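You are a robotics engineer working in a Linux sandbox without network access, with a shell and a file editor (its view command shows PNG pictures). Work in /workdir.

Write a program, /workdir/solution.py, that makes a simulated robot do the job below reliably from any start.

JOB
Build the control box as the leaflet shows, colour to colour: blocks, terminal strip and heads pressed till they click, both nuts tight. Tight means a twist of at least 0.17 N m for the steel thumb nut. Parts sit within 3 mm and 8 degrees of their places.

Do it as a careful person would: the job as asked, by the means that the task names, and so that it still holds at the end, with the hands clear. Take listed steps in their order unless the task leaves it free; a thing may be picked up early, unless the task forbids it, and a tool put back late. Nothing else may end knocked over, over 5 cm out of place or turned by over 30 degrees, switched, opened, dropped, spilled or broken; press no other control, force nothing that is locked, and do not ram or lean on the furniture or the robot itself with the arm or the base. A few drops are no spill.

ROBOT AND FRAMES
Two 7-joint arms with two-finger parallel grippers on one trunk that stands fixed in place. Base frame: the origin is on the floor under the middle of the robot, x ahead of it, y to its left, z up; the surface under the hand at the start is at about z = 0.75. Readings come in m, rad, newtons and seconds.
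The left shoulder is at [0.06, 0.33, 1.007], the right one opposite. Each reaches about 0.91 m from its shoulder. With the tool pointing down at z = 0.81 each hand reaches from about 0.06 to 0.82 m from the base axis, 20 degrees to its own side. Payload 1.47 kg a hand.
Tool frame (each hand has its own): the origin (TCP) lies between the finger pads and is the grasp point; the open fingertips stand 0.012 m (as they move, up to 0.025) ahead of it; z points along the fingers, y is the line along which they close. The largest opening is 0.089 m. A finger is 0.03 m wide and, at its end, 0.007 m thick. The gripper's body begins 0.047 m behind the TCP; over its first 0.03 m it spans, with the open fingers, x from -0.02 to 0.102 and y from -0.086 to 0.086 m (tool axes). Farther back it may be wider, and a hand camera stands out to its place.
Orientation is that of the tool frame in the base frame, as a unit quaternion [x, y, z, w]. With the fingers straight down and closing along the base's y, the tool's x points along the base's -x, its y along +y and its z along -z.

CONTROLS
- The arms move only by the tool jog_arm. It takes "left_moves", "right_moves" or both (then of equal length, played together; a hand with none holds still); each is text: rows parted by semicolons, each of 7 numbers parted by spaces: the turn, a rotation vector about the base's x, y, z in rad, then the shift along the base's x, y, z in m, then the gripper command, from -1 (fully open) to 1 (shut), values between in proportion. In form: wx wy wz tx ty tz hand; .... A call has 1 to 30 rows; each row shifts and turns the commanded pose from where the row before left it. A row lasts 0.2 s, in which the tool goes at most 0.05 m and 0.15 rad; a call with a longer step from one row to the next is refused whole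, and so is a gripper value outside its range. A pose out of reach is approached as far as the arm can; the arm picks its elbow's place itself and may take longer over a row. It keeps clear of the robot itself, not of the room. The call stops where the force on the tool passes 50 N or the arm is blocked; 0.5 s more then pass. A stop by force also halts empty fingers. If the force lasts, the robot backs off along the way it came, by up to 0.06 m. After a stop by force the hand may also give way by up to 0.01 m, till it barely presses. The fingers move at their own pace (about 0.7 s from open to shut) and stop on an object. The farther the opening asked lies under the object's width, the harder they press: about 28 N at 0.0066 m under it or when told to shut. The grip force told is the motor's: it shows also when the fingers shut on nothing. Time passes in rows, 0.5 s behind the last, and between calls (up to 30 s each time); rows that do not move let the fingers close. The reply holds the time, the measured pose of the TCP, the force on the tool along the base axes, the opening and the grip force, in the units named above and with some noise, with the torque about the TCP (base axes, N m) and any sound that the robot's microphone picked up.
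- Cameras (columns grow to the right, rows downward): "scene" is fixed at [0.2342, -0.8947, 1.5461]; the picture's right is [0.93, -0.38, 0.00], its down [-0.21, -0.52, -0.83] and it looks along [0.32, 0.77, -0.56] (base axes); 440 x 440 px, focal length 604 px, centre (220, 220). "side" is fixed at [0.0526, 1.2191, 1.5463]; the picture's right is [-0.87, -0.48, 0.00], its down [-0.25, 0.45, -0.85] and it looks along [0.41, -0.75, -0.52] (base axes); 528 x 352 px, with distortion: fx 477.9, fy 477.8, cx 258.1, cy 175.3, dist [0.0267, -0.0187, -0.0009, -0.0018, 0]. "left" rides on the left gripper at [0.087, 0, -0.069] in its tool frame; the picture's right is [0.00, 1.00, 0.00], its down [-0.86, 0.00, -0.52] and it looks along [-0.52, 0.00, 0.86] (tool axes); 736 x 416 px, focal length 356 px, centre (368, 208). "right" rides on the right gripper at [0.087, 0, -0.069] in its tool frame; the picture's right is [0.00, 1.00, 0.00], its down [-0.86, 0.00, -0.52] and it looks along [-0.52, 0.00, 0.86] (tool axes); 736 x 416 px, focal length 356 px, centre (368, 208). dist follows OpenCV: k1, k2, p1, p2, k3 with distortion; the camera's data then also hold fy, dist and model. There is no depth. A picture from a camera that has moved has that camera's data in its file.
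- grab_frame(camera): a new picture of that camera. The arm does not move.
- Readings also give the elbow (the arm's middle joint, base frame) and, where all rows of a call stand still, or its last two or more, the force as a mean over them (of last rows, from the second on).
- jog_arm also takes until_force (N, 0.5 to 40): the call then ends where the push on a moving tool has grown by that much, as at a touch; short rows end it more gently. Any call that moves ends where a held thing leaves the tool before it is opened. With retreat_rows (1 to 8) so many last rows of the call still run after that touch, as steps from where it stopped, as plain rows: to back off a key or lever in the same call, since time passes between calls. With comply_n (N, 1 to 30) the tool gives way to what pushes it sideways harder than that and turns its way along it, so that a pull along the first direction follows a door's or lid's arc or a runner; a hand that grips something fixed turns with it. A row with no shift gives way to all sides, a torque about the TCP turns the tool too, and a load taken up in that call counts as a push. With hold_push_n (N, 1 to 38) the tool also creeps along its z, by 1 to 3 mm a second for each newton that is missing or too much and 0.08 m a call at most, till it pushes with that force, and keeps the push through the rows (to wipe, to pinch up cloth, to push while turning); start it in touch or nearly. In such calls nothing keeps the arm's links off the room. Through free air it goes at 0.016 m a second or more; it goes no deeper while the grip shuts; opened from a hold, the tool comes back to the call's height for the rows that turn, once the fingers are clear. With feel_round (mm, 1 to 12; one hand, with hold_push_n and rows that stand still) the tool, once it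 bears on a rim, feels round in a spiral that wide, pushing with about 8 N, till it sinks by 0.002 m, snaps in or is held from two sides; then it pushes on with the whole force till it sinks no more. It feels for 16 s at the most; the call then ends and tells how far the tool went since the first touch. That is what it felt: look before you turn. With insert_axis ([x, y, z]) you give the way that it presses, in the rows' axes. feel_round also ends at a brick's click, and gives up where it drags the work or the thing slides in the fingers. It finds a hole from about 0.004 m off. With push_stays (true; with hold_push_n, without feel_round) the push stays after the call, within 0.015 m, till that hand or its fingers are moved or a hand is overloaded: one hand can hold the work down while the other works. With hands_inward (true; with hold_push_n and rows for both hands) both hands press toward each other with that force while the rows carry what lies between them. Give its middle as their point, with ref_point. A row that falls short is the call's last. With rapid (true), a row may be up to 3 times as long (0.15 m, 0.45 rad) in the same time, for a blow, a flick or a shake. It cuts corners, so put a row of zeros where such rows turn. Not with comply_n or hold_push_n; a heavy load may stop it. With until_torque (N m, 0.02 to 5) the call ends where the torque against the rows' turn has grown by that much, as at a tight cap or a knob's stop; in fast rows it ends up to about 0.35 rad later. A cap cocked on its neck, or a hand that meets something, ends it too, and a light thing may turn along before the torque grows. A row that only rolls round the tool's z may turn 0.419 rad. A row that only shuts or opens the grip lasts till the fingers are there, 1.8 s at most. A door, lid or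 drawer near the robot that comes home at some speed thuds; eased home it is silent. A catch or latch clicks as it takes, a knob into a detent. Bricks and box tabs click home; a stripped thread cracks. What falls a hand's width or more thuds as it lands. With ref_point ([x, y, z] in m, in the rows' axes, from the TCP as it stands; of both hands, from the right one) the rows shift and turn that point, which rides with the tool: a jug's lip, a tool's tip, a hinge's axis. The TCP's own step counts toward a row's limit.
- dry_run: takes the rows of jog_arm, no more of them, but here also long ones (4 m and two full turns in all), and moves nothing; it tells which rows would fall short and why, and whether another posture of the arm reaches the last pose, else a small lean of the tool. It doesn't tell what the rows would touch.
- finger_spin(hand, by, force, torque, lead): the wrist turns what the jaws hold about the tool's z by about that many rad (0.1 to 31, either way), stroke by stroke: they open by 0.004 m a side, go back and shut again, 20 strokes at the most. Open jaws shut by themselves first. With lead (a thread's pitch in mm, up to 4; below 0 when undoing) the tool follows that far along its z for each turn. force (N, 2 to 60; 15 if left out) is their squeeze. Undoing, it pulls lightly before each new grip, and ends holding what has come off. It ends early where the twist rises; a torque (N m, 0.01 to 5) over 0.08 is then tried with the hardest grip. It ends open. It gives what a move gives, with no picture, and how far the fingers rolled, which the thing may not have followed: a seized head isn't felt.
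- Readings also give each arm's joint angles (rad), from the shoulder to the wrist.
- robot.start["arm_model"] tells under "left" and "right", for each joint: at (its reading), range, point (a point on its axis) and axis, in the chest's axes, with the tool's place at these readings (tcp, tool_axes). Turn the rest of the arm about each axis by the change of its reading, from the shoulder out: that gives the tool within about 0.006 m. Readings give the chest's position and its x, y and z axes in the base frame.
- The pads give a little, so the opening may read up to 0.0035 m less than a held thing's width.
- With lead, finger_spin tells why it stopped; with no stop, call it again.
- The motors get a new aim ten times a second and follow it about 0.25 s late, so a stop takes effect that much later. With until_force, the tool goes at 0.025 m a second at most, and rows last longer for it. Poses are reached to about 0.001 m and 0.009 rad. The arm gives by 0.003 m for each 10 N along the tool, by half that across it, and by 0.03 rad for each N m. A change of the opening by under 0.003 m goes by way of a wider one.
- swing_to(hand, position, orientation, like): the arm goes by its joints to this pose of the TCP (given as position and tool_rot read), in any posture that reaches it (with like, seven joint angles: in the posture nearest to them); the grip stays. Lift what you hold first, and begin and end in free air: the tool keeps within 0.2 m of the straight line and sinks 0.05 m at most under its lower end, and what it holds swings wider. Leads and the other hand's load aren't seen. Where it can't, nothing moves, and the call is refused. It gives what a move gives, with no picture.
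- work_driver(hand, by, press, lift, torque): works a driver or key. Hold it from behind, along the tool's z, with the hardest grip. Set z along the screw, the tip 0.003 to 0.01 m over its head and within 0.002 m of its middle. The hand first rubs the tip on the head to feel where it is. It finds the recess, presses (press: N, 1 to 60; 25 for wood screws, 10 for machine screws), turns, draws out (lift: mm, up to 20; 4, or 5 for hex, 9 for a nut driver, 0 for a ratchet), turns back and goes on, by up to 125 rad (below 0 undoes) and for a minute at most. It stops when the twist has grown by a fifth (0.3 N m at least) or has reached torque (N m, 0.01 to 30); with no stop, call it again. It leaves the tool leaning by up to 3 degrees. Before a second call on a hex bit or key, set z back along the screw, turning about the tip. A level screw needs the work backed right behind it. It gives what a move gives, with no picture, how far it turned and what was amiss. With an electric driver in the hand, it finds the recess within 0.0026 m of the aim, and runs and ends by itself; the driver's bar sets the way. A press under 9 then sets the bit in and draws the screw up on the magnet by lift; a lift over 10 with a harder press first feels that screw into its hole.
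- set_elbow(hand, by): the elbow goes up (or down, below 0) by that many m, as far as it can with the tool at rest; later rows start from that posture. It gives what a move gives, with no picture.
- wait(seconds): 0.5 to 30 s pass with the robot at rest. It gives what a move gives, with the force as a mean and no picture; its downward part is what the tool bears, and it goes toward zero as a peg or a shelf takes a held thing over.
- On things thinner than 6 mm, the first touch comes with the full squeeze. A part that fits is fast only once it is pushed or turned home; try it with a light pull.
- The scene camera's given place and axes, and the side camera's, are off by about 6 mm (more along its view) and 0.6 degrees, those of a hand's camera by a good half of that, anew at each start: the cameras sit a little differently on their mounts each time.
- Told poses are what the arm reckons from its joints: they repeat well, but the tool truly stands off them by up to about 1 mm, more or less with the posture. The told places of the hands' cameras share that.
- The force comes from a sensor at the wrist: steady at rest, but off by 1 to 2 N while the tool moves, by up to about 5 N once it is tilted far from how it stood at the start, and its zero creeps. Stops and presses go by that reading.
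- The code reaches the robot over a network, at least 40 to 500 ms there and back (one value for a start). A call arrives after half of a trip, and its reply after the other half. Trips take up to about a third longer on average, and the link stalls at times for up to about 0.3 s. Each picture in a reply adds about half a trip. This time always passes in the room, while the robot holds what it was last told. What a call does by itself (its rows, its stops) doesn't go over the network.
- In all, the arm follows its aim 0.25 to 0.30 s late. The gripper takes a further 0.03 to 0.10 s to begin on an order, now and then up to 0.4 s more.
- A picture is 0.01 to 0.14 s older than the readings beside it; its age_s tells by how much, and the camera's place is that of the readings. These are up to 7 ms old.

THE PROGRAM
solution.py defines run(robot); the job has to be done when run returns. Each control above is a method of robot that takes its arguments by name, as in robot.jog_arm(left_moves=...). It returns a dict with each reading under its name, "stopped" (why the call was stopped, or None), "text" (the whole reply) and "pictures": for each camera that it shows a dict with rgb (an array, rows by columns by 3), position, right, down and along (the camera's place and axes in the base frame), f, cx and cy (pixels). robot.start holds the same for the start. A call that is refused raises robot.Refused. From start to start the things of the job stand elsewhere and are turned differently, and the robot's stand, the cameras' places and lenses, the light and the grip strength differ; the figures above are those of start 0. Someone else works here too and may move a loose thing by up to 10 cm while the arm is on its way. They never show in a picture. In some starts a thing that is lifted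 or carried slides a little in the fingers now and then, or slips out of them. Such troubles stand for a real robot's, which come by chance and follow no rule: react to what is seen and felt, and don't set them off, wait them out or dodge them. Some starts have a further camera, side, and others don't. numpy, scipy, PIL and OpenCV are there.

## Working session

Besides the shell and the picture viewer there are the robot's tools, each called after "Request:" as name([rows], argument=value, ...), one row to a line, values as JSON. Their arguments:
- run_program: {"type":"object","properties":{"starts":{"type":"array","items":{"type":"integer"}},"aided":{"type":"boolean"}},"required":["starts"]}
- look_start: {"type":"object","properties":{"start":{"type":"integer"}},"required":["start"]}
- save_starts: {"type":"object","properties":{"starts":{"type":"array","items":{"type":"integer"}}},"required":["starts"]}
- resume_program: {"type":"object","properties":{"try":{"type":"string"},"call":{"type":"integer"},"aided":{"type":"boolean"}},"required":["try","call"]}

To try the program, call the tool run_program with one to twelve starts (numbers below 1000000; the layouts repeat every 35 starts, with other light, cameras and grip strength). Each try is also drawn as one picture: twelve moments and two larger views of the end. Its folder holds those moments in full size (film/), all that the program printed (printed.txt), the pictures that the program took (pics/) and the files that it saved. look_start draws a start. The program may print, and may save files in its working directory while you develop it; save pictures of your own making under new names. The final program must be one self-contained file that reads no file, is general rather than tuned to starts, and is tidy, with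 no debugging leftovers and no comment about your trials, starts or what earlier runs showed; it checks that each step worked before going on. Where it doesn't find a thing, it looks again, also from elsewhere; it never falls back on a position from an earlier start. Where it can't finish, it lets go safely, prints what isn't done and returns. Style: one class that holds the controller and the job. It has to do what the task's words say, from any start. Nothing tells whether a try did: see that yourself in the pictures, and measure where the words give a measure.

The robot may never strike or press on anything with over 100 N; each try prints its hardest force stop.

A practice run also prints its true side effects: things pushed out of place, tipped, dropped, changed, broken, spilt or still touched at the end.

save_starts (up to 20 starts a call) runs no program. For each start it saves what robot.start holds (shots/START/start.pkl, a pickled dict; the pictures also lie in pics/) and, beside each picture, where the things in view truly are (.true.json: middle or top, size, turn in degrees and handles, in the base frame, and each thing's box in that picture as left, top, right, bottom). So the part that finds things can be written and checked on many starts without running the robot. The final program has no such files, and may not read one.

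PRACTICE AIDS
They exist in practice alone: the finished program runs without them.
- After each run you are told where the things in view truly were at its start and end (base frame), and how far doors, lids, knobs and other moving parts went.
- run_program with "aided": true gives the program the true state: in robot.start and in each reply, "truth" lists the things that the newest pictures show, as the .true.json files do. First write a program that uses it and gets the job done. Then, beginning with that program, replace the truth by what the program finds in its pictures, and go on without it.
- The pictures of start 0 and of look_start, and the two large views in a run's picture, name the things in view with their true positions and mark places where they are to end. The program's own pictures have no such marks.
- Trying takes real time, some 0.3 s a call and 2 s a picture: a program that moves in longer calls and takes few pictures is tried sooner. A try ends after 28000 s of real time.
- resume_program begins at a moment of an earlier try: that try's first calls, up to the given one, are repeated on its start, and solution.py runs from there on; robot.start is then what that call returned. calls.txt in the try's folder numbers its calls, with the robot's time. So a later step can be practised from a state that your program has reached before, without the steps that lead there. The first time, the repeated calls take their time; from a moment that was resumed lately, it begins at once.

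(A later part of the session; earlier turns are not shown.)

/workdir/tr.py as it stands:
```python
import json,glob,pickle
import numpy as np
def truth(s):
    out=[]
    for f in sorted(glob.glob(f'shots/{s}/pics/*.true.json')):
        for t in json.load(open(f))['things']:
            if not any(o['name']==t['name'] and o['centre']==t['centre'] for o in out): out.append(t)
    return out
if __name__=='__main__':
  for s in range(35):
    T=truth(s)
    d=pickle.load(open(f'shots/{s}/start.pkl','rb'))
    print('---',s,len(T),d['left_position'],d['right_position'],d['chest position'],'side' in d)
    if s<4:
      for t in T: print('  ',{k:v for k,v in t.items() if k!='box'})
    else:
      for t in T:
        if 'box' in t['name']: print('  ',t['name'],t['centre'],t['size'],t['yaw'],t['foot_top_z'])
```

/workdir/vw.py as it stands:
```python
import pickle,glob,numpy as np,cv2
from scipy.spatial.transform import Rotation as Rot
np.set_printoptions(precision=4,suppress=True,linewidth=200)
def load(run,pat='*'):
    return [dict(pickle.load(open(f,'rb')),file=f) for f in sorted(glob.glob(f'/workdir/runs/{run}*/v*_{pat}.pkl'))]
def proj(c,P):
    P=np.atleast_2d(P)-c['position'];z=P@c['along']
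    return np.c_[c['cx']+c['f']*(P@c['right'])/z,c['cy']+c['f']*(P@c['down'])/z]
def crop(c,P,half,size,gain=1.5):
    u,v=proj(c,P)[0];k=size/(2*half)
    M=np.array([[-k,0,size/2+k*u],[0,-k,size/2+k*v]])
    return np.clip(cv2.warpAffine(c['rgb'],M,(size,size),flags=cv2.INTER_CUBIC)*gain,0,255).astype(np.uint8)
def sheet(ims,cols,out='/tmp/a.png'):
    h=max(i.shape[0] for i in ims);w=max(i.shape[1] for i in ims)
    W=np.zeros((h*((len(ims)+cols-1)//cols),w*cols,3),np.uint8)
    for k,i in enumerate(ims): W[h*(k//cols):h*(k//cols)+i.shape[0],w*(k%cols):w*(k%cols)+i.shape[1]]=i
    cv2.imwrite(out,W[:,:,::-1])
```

View /tmp/a.png

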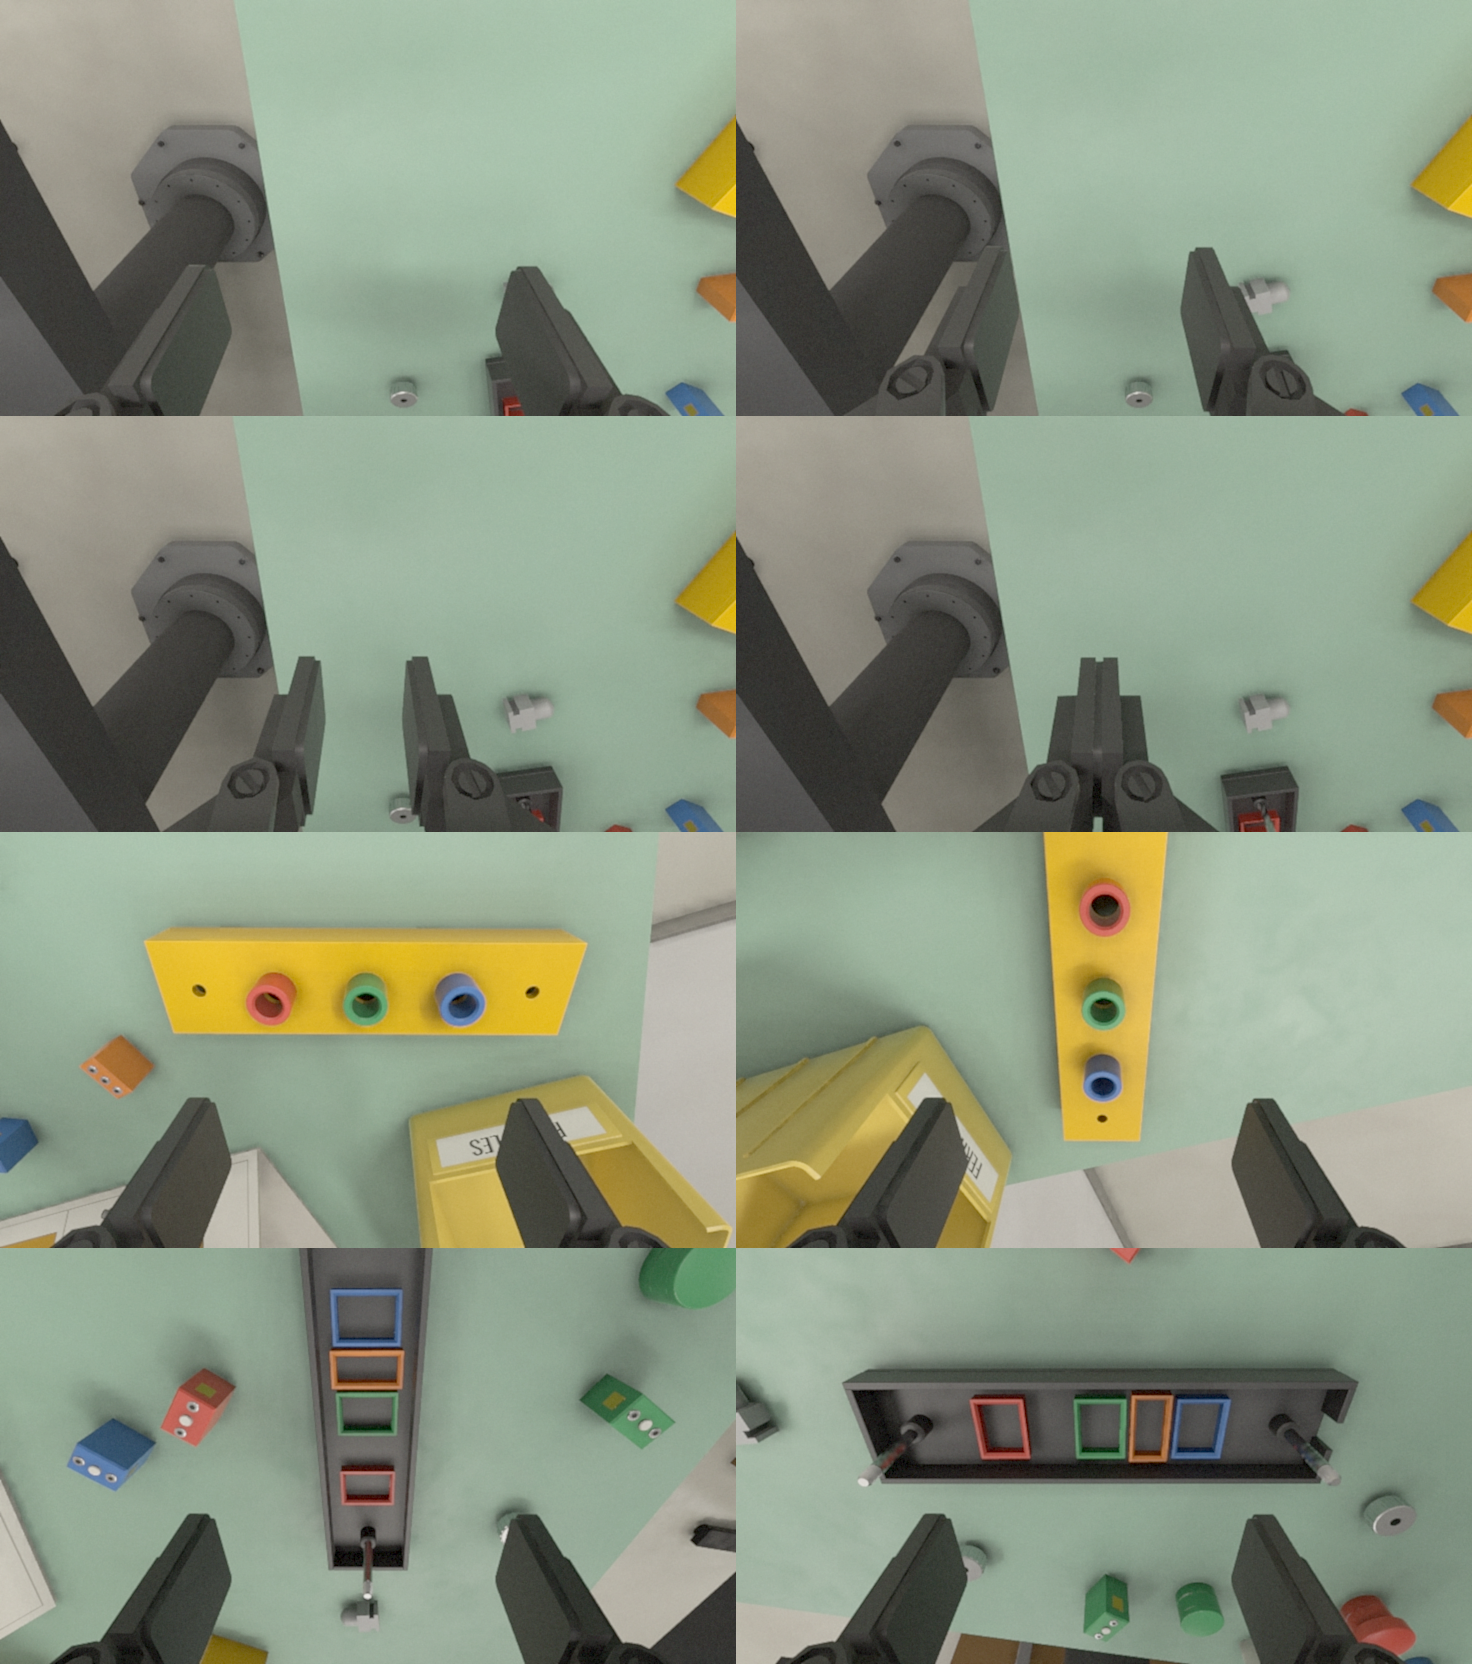

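```bash
mkdir -p /workdir/src && cd /workdir && cat > src/a_geom.py <<'E'
"""Builds the push-button control box of the leaflet with two arms and their hand cameras.

Every part is a small mesh. Parts are found by colour, and their poses are measured by
fitting the meshes' edges to the hand cameras' pictures: on the table, in the fingers and
on the box. Poses are 4 x 4 matrices in metres; the meshes are written down in millimetres.
"""
from types import SimpleNamespace as Record

import cv2
import numpy as np
from scipy import ndimage
from scipy.spatial.transform import Rotation

MM = 0.001
TABLE = 0.75
HANDS = ("left", "right")
UP = np.array([0.0, 0.0, 1.0])


# ---------------------------------------------------------------- poses

def wrap(angle):
    return (angle + np.pi) % (2 * np.pi) - np.pi


def unit(v):
    return v / np.maximum(np.linalg.norm(v, axis=-1, keepdims=True), 1e-12)


def shift(x=0.0, y=0.0, z=0.0):
    pose = np.eye(4)
    pose[:3, 3] = x, y, z
    return pose


def turn(x=0.0, y=0.0, z=0.0):
    pose = np.eye(4)
    pose[:3, :3] = cv2.Rodrigues(np.array([x, y, z], float))[0]
    return pose


def inverse(pose):
    back = np.eye(4)
    back[:3, :3] = pose[:3, :3].T
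    back[:3, 3] = -pose[:3, 3] @ pose[:3, :3]
    return back


def carry(pose, points):
    return np.asarray(points) @ pose[:3, :3].T + pose[:3, 3]


def heading(pose):
    """Direction of the pose's x axis on the table, taken from its level y axis."""
    return np.arctan2(-pose[0, 1], pose[1, 1])


def tilt(pose):
    return np.arccos(np.clip(pose[2, 2], -1, 1))


def step_between(a, b):
    """Turn and shift, along the axes that both poses are given in, that lead from a to b."""
    return np.r_[Rotation.from_matrix(b[:3, :3] @ a[:3, :3].T).as_rotvec(), b[:3, 3] - a[:3, 3]]


def stepped(pose, step):
    moved = turn(*step[:3]) @ pose
    moved[:3, 3] = pose[:3, 3] + step[3:]
    return moved


# ---------------------------------------------------------------- meshes

MAT, BLACK, GREY, RED, GREEN, BLUE, ORANGE, YELLOW, STEEL, ANY = range(10)


def loft(rings, colour, place=np.eye(4)):
    """A closed surface through rings of corners (mm), with sample points along its edges."""
    rings = carry(place, np.array(rings, float)) * MM
    ahead = np.roll(rings, -1, axis=1)
    quads = np.stack([rings[:-1], ahead[:-1], ahead[1:], rings[1:]], axis=2)
    normals = unit(np.cross(quads[:, :, 2] - quads[:, :, 0], quads[:, :, 3] - quads[:, :, 1]))
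    start = np.concatenate([rings[:-1], rings[:-1]]).reshape(-1, 3)
    run = np.concatenate([ahead[:-1], rings[1:]]).reshape(-1, 3) - start
    one = np.concatenate([normals, normals]).reshape(-1, 3)
    other = np.concatenate([np.roll(normals, 1, 0), np.roll(normals, 1, 1)]).reshape(-1, 3)
    length = np.linalg.norm(run, axis=1)
    count = np.ceil(length / np.clip(length / 60, 1.6 * MM, None) - 0.4).clip(1).astype(int)
    count[(length < 0.1 * MM) | ((one * other).sum(1) > 0.9999)] = 0
    edge = np.repeat(np.arange(len(count)), count)
    along = np.concatenate([(np.arange(n) + 0.5) / max(n, 1) for n in count])
    return Record(quads=quads.reshape(-1, 4, 3), normals=normals.reshape(-1, 3),
                  colours=np.full(normals.size // 3, colour),
                  points=start[edge] + run[edge] * along[:, None], tangents=unit(run[edge]),
                  sides=np.stack([one[edge], other[edge]], axis=1))


def turned(profile, colour, place=np.eye(4), corners=32):
    """A body of revolution from its (radius, height) profile."""
    angles = np.arange(corners) * 2 * np.pi / corners
    circle = np.c_[np.cos(angles), np.sin(angles), np.zeros(corners)]
    return loft([circle * r + UP * z for r, z in profile], colour, place)


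def boxed(profile, colour, place=np.eye(4)):
    """A body with oblong sections from its (length, width, height) profile."""
    square = np.array([[1, 1, 0], [-1, 1, 0], [-1, -1, 0], [1, -1, 0]]) / 2
    return loft([square * [x, y, 0] + UP * z for x, y, z in profile], colour, place)


def brick(x, y, low, high, colour, place=np.eye(4)):
    return boxed([(0, 0, low), (x, y, low), (x, y, high), (0, 0, high)], colour, place)


def fence(x, y, wall, low, high, colour, place=np.eye(4)):
    inner = x - 2 * wall, y - 2 * wall
    return boxed([(*inner, low), (x, y, low), (x, y, high), (*inner, high), (*inner, low)],
                 colour, place)


def tube(inner, outer, low, high, colour, place=np.eye(4), corners=32):
    return turned([(inner, low), (outer, low), (outer, high), (inner, high), (inner, low)],
                  colour, place, corners)


def joined(*meshes):
    return Record(**{key: np.concatenate([getattr(m, key) for m in meshes]) for key in vars(meshes[0])})
E
cat > src/c_vision.py <<'E'


# ---------------------------------------------------------------- pictures

def pixels_of(view, points):
    """Pixels of points given in the camera's frame."""
    return points[..., :2] / np.maximum(points[..., 2:], 1e-4) * view.focal + view.centre


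def rays_of(view, pixels):
    return np.c_[(pixels - view.centre) / view.focal, np.ones(len(pixels))]


def in_picture(view, pixels, margin=0):
    size = np.array(view.image.shape[1::-1])
    return ((pixels >= margin) & (pixels <= size - 1 - margin)).all(-1)


def facing(view, bodies):
    """The faces of (mesh, pose) bodies that the camera may see, in the camera's frame."""
    back = inverse(view.pose)
    quads = np.concatenate([carry(back @ pose, mesh.quads) for mesh, pose in bodies])
    normals = np.concatenate([mesh.normals @ (back @ pose)[:3, :3].T for mesh, pose in bodies])
    colours = np.concatenate([mesh.colours for mesh, _ in bodies])
    owners = np.concatenate([np.full(len(mesh.colours), i) for i, (mesh, _) in enumerate(bodies)])
    offsets = (normals * quads[:, 0]).sum(1)
    keep = (offsets < 0) & (quads[:, :, 2].min(1) > 0.005)
    return Record(corners=pixels_of(view, quads[keep]), normals=normals[keep], offsets=offsets[keep],
                  colours=colours[keep], owners=owners[keep])


def cast(view, faces, pixels):
    """Depth, colour and body number of the nearest face at each pixel."""
    depth, colour, owner = np.full(len(pixels), np.inf), np.full(len(pixels), ANY), np.full(len(pixels), -1)
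    if not len(pixels):
        return depth, colour, owner
    low, high = faces.corners.min(1), faces.corners.max(1)
    near = np.flatnonzero(((high >= pixels.min(0)) & (low <= pixels.max(0))).all(1))
    u, v = pixels[:, :1], pixels[:, 1:]
    ray, face = np.nonzero((u >= low[near, 0]) & (u <= high[near, 0]) & (v >= low[near, 1]) & (v <= high[near, 1]))
    face = near[face]
    a = faces.corners[face] - pixels[ray, None]
    b = np.roll(a, -1, axis=1)
    inside = (a[..., 0] * b[..., 1] - a[..., 1] * b[..., 0] <= 1e-9).all(1)
    ray, face = ray[inside], face[inside]
    hit = faces.offsets[face] / np.minimum((faces.normals[face] * rays_of(view, pixels[ray])).sum(1), -1e-9)
    order = np.argsort(-hit)
    ray, face = ray[order], face[order]
    depth[ray], colour[ray], owner[ray] = hit[order], faces.colours[face], faces.owners[face]
    return depth, colour, owner
E
cat > /tmp/a.py <<'E'
import sys; sys.path.insert(0,'/workdir')
from vw import *
from tr import truth
exec(open('src/a_geom.py').read());exec(open('src/c_vision.py').read())
def tab(rgb):
    im=cv2.GaussianBlur(rgb.astype(np.float32),(0,0),1.5)[::4,::4].reshape(-1,3)+1
    ch=np.log(im[:,[0,2]]/im[:,1:2]);ok=(ch[:,0]<-0.13)&(ch[:,0]>-.7)&(im[:,1]>50)
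    return np.median(im[ok],0),np.median(ch[ok],0),np.percentile(ch[ok],[5,95],axis=0).T.ravel()
for v in load('004')[::6]: print(v['hand'],v['tag'],*tab(v['cam']['rgb']))
M={'contact block':brick(17,25,2,34,0),'terminal strip':brick(11,29,2,30,0),'button collar':tube(15,18,2,9,0),'plunger':tube(0,4,3,37,0),'pilot lamp':tube(0,4,29,37,0),'steel thumb nut':tube(5,9,8,11,0),'stop mushroom':tube(0,16,26,31,0),'cable gland':brick(25,10,3,14,0),'control box cover':brick(230,52,2,29,0),'control box base':brick(230,52,2,16,0)}
S={};TT=[]
for s in range(35):
    d=pickle.load(open(f'shots/{s}/start.pkl','rb'))
    for h in HANDS:
        c=d['pictures'][h];T=np.eye(4);T[:3]=np.array([c['right'],c['down'],c['along'],c['position']]).T
        view=Record(pose=T,focal=c['f'],centre=np.array([c['cx'],c['cy']])-.5,image=c['rgb'])
        t,ch,sp=tab(c['rgb']);TT.append(np.r_[t,ch,sp-ch[[0,0,1,1]]]);k=0
        for th in truth(s):
            P=shift(*th['centre'][:2],.75)@turn(z=np.radians(th['yaw']));f=facing(view,[(M[th['name']],P)]);n=th['name']
            if n=='contact block': n+=str(k);k+=1
            lo=f.corners.min((0,1));hi=f.corners.max((0,1))
            if lo.min()<0 or hi[0]>730 or hi[1]>262: continue
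            px=np.mgrid[int(lo[0]):int(hi[0]),int(lo[1]):int(hi[1])].reshape(2,-1).T
            px=px[cast(view,f,px*1.)[2]==0];col=c['rgb'][px[:,1],px[:,0]]/t*[110,150,120]
            S.setdefault(n,[]).append(np.r_[np.median(col,0),np.median(col/(col.sum(1,keepdims=True)+1),0)])
TT=np.array(TT);print(TT.min(0),np.median(TT,0),TT.max(0),sep='\n')
np.set_printoptions(precision=2)
for n,v in S.items(): print(n,len(v),*np.percentile(v,[5,50,95],axis=0))
E
python3 /tmp/a.py
```

```text
left base [ 95.9897 121.174   98.3112] [-0.2252 -0.2035] [-0.2488 -0.1759 -0.2202 -0.1717]
left base [ 94.0332 118.4015  97.1382] [-0.2316 -0.2052] [-0.2561 -0.2073 -0.2197 -0.1805]
left gland [102.2842 129.1419 105.0184] [-0.2292 -0.205 ] [-0.2475 -0.2002 -0.2209 -0.1832]
left fing [116.8493 146.5363 119.9519] [-0.2272 -0.201 ] [-0.2428 -0.2053 -0.223  -0.1865]
left cover [122.374  149.0238 121.5764] [-0.19   -0.2023] [-0.2287 -0.16   -0.2429 -0.1627]
right mush [ 85.5457 104.5488  86.2999] [-0.2    -0.1986] [-0.2258 -0.1726 -0.2113 -0.1818]
right blue [ 87.7447 107.9338  89.1111] [-0.2026 -0.1976] [-0.226  -0.1722 -0.2111 -0.1797]
[ 80.4165 104.2384  87.9832  -0.3355  -0.2583  -0.0351   0.02    -0.0368   0.0123]
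[105.7572 136.1459 116.2631  -0.2448  -0.1576  -0.0223   0.0335  -0.0167   0.0218]
[147.244  178.2187 154.2763  -0.1623  -0.071   -0.0141   0.0503  -0.0099   0.0302]
cable gland 31 [71.68 85.58 73.66  0.32  0.35  0.32] [135.   144.77 133.78   0.32   0.35   0.32] [144.29 156.63 143.9    0.33   0.36   0.33]
plunger 80 [ 99.49 113.64  96.23   0.32   0.35   0.31] [119.55 134.59 113.36   0.33   0.36   0.31] [186.92 196.87 172.78   0.33   0.37   0.31]
contact block1 30 [33.14 75.54 40.82  0.2   0.47  0.27] [ 52.28 107.67  64.28   0.22   0.5    0.28] [ 63.3  131.99  78.72   0.24   0.52   0.28]
steel thumb nut 97 [66.45 87.87 71.17  0.3   0.35  0.32] [134.22 142.61 130.96   0.33   0.35   0.32] [190.02 205.36 189.69   0.33   0.38   0.32]
stop mushroom 32 [157.92  53.48  41.71   0.58   0.21   0.16] [175.7   61.18  48.12   0.61   0.22   0.17] [194.49  75.07  60.35   0.62   0.23   0.19]
button collar 68 [26.77 32.24 28.64  0.29  0.35  0.31] [44.72 50.04 44.82  0.32  0.36  0.32] [62.23 67.7  60.85  0.33  0.38  0.32]
contact block0 36 [95.37 46.47 33.23  0.52  0.23  0.17] [136.77  61.73  47.43   0.57   0.24   0.19] [163.35  76.68  63.69   0.59   0.27   0.22]
contact block2 25 [31.02 59.99 85.19  0.17  0.32  0.45] [ 52.83  85.44 125.52   0.19   0.33   0.48] [ 68.7  104.58 145.4    0.22   0.34   0.5 ]
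terminal strip 31 [85.09 55.72 18.13  0.47  0.31  0.1 ] [127.76  86.87  38.62   0.53   0.32   0.15] [186.04 118.46  68.24   0.57   0.33   0.19]
control box base 22 [30.06 31.45 28.47  0.32  0.34  0.31] [35.39 37.07 33.3   0.33  0.34  0.32] [45.98 48.47 44.76  0.33  0.35  0.32]
pilot lamp 31 [128.6  112.43  40.19   0.39   0.37   0.13] [162.05 144.37  61.56   0.46   0.38   0.16] [210.66 173.19  94.22   0.48   0.39   0.23]
control box cover 5 [173.55 135.78  14.47   0.5    0.4    0.04] [184.37 147.24  25.35   0.51   0.41   0.07] [197.18 157.72  32.08   0.53   0.42   0.09]
```

```bash
cd /workdir && cat >> src/c_vision.py <<'E'


def make_view(picture, mount):
    """A picture balanced on the bench mat's colour, with a colour class for each pixel."""
    told = np.eye(4)
    told[:3, :3] = Rotation.from_matrix(np.c_[picture["right"], picture["down"], picture["along"]]).as_matrix()
    told[:3, 3] = picture["position"]
    raw = np.asarray(picture["rgb"], np.float32)
    coarse = cv2.GaussianBlur(raw, (0, 0), 2.0)[::4, ::4].reshape(-1, 3) + 1
    red, blue = np.log(coarse[:, [0, 2]] / coarse[:, 1:2]).T
    mat = (red < -0.13) & (red > -0.5) & (blue < 0.0) & (blue > -0.4) & (coarse[:, 1] > 50)
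    gain = MAT_RGB / np.median(coarse[mat], axis=0) if mat.sum() > 100 else np.ones(3)
    image = raw * gain.astype(np.float32)
    return Record(told=told, pose=told @ mount, focal=picture["f"],
                  centre=np.array([picture["cx"], picture["cy"]]) - 0.5,
                  image=cv2.GaussianBlur(image, (0, 0), 0.6), classes=classify(cv2.GaussianBlur(image, (0, 0), 0.8)))


def classify(image):
    hue, saturation, value = np.moveaxis(cv2.cvtColor(image, cv2.COLOR_RGB2HSV), 2, 0)
    vivid = saturation * value / (value + 12)
    greenish = (image[..., 1] - 0.6 * image[..., 0] - 0.4 * image[..., 2]) / (value + 5)
    classes = np.where(greenish > 0.105, MAT, GREY).astype(np.uint8)
    classes[value < np.where(classes == MAT, 58, 80)] = BLACK
    for colour, low, high, least in ((RED, -40, 15.5, 0.33), (ORANGE, 15.5, 33, 0.4), (YELLOW, 33, 70, 0.4),
                                     (GREEN, 100, 165, 0.36), (BLUE, 195, 250, 0.3)):
        classes[((hue - low) % 360 < high - low) & (vivid > least)] = colour
    return classes


def visible_edges(view, bodies, most=500):
    """The first body's edge points that the camera sees, with the colours expected on both sides."""
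    mesh, pose = bodies[0]
    local = inverse(view.pose) @ pose
    points = carry(local, mesh.points)
    sides = mesh.sides @ local[:3, :3].T
    front = (sides * points[:, None]).sum(2) < 0
    outline = front[:, 0] != front[:, 1]
    crease = front.all(1) & ((sides[:, 0] * sides[:, 1]).sum(1) < 0.3)
    pixels = pixels_of(view, points)
    index = np.flatnonzero((outline | crease) & in_picture(view, pixels, 4) & (points[:, 2] > 0.02))
    index = index[::len(index) // (2 * most) + 1]
    pixels, points = pixels[index], points[index]
    along = unit(pixels_of(view, points + mesh.tangents[index] @ local[:3, :3].T * 1e-4) - pixels)
    across = along[:, ::-1] * [1, -1]
    outward = pixels_of(view, points + sides[index].sum(1) * 1e-4) - pixels
    across[(across * outward).sum(1) < 0] *= -1
    probes = np.concatenate([pixels + across * d for d in (-0.02, -1.5, 0.4, 2.5)])
    depth, colour, owner = (a.reshape(4, -1) for a in cast(view, facing(view, bodies), probes))
    keep = (depth[0] > points[:, 2] - 0.7 * MM) & (owner[1] == 0)
    keep &= (owner[3] == 0) | (depth[3] > points[:, 2] - 3 * MM)
    keep &= (colour[1] != ANY) & (colour[2] == colour[3]) & (colour[0] == colour[1])
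    return Record(points=mesh.points[index[keep]], pixels=pixels[keep], across=across[keep],
                  inner=colour[1, keep], outer=colour[3, keep])


def match_edges(view, bodies, reach):
    """Looks across each visible edge, up to reach pixels each way, for the edge in the picture."""
    edges = visible_edges(view, bodies)
    count = len(edges.points)
    if not count:
        return Record(**vars(edges), found=edges.pixels, weight=np.zeros(0), border=np.zeros(0, bool))
    steps = np.arange(-reach - 3, reach + 3.1, 0.5)
    lines = (edges.pixels[:, None] + edges.across[:, None] * steps[:, None]).astype(np.float32)
    along = (edges.across[:, None, ::-1] * [1, -1]).astype(np.float32)
    profile = sum(cv2.remap(view.image, lines + along * d, None, cv2.INTER_CUBIC, borderMode=cv2.BORDER_REPLICATE)
                  for d in (-1, 0, 1)) / 3
    classes = cv2.remap(view.classes, lines, None, cv2.INTER_NEAREST, borderMode=cv2.BORDER_REPLICATE)
    slope = np.linalg.norm(np.gradient(profile, 0.5, axis=1), axis=2)
    like = ndimage.uniform_filter1d(LOOKS_LIKE[edges.inner[:, None], classes], 3, axis=1)
    same = ndimage.uniform_filter1d((edges.inner[:, None] == classes) * 1.0, 3, axis=1)
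    border = edges.inner != edges.outer
    beyond = np.where(border[:, None], 1 - np.roll(same, -5, axis=1), np.roll(like, -3, axis=1))
    fitting = np.roll(like, 3, axis=1) * beyond
    peak = (slope >= np.roll(slope, 1, axis=1)) & (slope > np.roll(slope, -1, axis=1)) & (abs(steps) <= reach)
    clear = np.clip((slope - 2.0) / 6.0, 0, 1) * fitting * peak
    best = np.argmax(clear * slope ** 0.7 * np.exp(-0.7 * (steps / reach) ** 2), axis=1).clip(1, len(steps) - 2)
    row = np.arange(count)
    before, top, after = (slope[row, best + d] for d in (-1, 0, 1))
    offset = steps[best] + 0.25 * np.clip((after - before) / np.maximum(2 * top - before - after, 1e-6), -1, 1)
    return Record(**vars(edges), found=edges.pixels + edges.across * offset[:, None],
                  weight=clear[row, best] * np.where(border, 1.0, 0.4), border=border)


def edge_errors(view, pose, edges):
    """Pixel errors of matched edges, the edge points and the errors' gradients, in the camera's frame."""
    points = carry(inverse(view.pose) @ pose, edges.points)
    errors = ((pixels_of(view, points) - edges.found) * edges.across).sum(1)
    gradient = np.c_[edges.across, -(edges.across * points[:, :2]).sum(1) / points[:, 2]]
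    return errors, points, gradient * view.focal / points[:, 2:]
E
cat > /tmp/dims.py <<'E'
import sys; sys.path.insert(0,'/workdir')
from vw import *
exec(open('src/a_geom.py').read());exec(open('src/c_vision.py').read())
MAT_RGB=np.array([117.,150,128])
LOOKS_LIKE=np.eye(10);LOOKS_LIKE[ANY]=1;LOOKS_LIKE[STEEL,[MAT,BLACK,GREY]]=.4,.4,1;LOOKS_LIKE[GREY,[MAT,BLACK]]=.3;LOOKS_LIKE[BLACK,[MAT,GREY]]=.1,.6
LOOKS_LIKE[ORANGE,[RED,YELLOW]]=.3;LOOKS_LIKE[[RED,YELLOW],ORANGE]=.3;LOOKS_LIKE[GREEN,MAT]=.15
def overlay(view,bodies,P,half,size,reach=3):
    k=size/(2*half);u,v=pixels_of(view,carry(inverse(view.pose),P))
    M=np.array([[-k,0,size/2+k*u],[0,-k,size/2+k*v]])
    im=(255*np.clip(cv2.warpAffine(view.image,M,(size,size),flags=cv2.INTER_CUBIC)/255,0,1)**.7).astype(np.uint8)
    e=visible_edges(view,bodies)
    for p in e.pixels: cv2.circle(im,tuple(np.round(M@[*p,1]*16).astype(int)),14,(255,0,255),-1,cv2.LINE_AA,4)
    return im
def base(d):
    return joined(fence(240,58,d['wall'],0,d['h'],BLACK),brick(235,53,0,d['floor'],BLACK),
      *[fence(d['fx']+dx,d['fy']+dy,d['fw'],d['floor'],d['fh'],c,shift(x*d['pitch'])) for x,c,dx,dy in((-1,RED,0,0),(0,GREEN,0,0),(1,BLUE,0,0),(.5,ORANGE,-6,4))],
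      *[turned([(0,3),(d['sr'],3),(d['sr'],d['sh']),(0,d['sh'])],STEEL,shift(s*d['sx']),16) for s in(-1,1)])
def cover(d):
    return joined(brick(d['L'],d['W'],0,d['h'],YELLOW),*[tube(d['ri'],d['ro'],d['h'],d['H'],c,shift(x*d['pitch'])) for x,c in((-1,RED),(0,GREEN),(1,BLUE))],
      *[turned([(0,d['h']),(d['hr'],d['h']),(d['hr'],d['h']+.05),(0,d['h']+.05)],ANY if 0 else STEEL,shift(s*d['sx']),16) for s in(-1,1)])
def bundle(items,mounts,fixm=False,reaches=(14,8,4,3,2,2,2)):
    # items: dict(fn,d,free,pose,views[(view,hand)])
    for reach in reaches:
        cols={};n=0
        for h in mounts: cols[h]=n;n+=6
        for it in items: it['c']=n;n+=3+len(it['free'])
        for it in items:
            it['vc']=[]
            for _ in it['views']: it['vc'].append(n);n+=3
            it.setdefault('vo',np.zeros((len(it['views']),3)))
        Js=[];rs=[];ws=[];prior=np.full(n,1e-6);x0=np.zeros(n)
        if fixm: prior[:6*len(mounts)]=1e14
        for it in items:
            m=it['fn'](it['d']);dP=[]
            for k in it['free']:
                m2=it['fn']({**it['d'],k:it['d'][k]+1e-5});dP.append((m2.points-m.points)/1e-5 if len(m2.points)==len(m.points) else m.points*0)
            prior[it['c']+3:it['c']+3+len(it['free'])]=1e4 if reach>8 else 3
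            key={p.tobytes():i for i,p in enumerate(m.points)}
            for j,(view,h) in enumerate(it['views']):
                view.pose=shift(*it['vo'][j])@view.told@mounts[h];e=match_edges(view,[(m,it['pose'])],reach)
                r,X,g=edge_errors(view,it['pose'],e);idx=[key[p.tobytes()] for p in e.points]
                J=np.zeros((len(r),n));J[:,cols[h]:cols[h]+6]=-np.c_[np.cross(X,g),g]
                gw=g@view.pose[:3,:3].T;arm=e.points@it['pose'][:3,:3].T
                J[:,it['c']:it['c']+3]=np.c_[np.cross(arm,gw)[:,2],gw[:,:2]];prior[it['c']]=it.get('yawp',1)
                for k,D in enumerate(dP): J[:,it['c']+3+k]=(gw*(D[idx]@it['pose'][:3,:3].T)).sum(1)
                c=it['vc'][j];J[:,c:c+3]=-gw;prior[c:c+3]=it.get('vp',1e8);x0[c:c+3]=it['vo'][j]
                Js.append(J);rs.append(r);ws.append(e.weight)
        J,r,w=map(np.concatenate,(Js,rs,ws));x=np.zeros(n)
        for s in (reach,reach/2,reach/4,reach/5):
            W=w/(1+((r+J@x)/s)**2);x=-np.linalg.solve(J.T@(J*W[:,None])+np.diag(prior),J.T@(W*r)+prior*x0)
        for h in mounts: mounts[h]=mounts[h]@stepped(np.eye(4),x[cols[h]:cols[h]+6])
        for it in items:
            c=it['c'];it['pose']=stepped(it['pose'],np.array([0,0,x[c],x[c+1],x[c+2],0]))
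            for k,nm in enumerate(it['free']): it['d'][nm]+=x[c+3+k]
            for j,c in enumerate(it['vc']): it['vo'][j]+=x[c:c+3]
    print('med res',np.median(abs(r+J@x)[w>.2]),(w>.2).mean())
    for it in items: print(it['fn'].__name__,it['pose'][:3,3],np.degrees(heading(it['pose'])).round(2),{k:round(float(v),2) for k,v in it['d'].items()})
V=load('004')
def views(*tags): return [(make_view(v['cam'],np.eye(4)),v['hand']) for v in V if v['tag'] in tags]
if __name__=='__main__':
    mounts={'left':np.eye(4)}
    d=dict(wall=3.01,h=18.01,floor=3.01,fx=26.01,fy=34.01,fw=2.01,fh=9.02,pitch=50,sr=3,sh=63,sx=96)
    B=dict(fn=base,d=d,free=list(d),pose=shift(.61,.149,.75)@turn(z=np.radians(-77)),views=views('base','notch'),vp=3e7)
    bundle([B],mounts);print(step_between(np.eye(4),mounts['left']),B['vo']*1000)
    d=dict(L=240,W=58,h=32,ri=8,ro=12,H=50,pitch=50,hr=3.5,sx=96)
    C=dict(fn=cover,d=d,free=list(d),pose=shift(.712,.534,.75)@turn(z=np.radians(72)),views=views('cover'))
    bundle([C],mounts,True)
    pickle.dump(mounts,open('/tmp/mounts.pkl','wb'))
    sheet([overlay(B['views'][i][0],[(base(B['d']),B['pose'])],carry(B['pose'],p),90,720) for i,p in((3,[.02,0,.01]),(8,[.09,0,.025]),(7,[.09,0,.025]))]+[overlay(C['views'][0][0],[(cover(C['d']),C['pose'])],carry(C['pose'],[.075,0,.03]),90,720)],2)
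E
python3 /tmp/dims.py
```

```text
med res 0.31899842321754435 0.861904761904762
base [0.6093 0.149  0.75  ] -76.69 {'wall': 3.39, 'h': 20.54, 'floor': 4.89, 'fx': 26.57, 'fy': 34.52, 'fw': 2.39, 'fh': 13.08, 'pitch': 51.98, 'sr': 2.96, 'sh': 59.07, 'sx': 97.1}
[-0.0011 -0.0012 -0.0029  0.0016  0.0015  0.0011] [[-0.4098  0.3488 -0.1286]
 [ 0.1923  0.0948  0.1655]
 [ 0.2262  0.0813 -0.0343]
 [ 0.1542  0.1466  0.0528]
 [-0.196  -0.183   0.1191]
 [-0.0508 -0.1024  0.1438]
 [ 0.0091 -0.05   -0.0314]
 [-0.118  -0.1651 -0.1046]
 [ 0.1929 -0.171  -0.1785]]
med res 0.24924846337255568 0.7715559960356789
cover [0.7105 0.5349 0.75  ] 71.81 {'L': 239.1, 'W': 57.99, 'h': 27.11, 'ri': 7.48, 'ro': 11.91, 'H': 46.47, 'pitch': 51.89, 'hr': 2.81, 'sx': 95.92}
```

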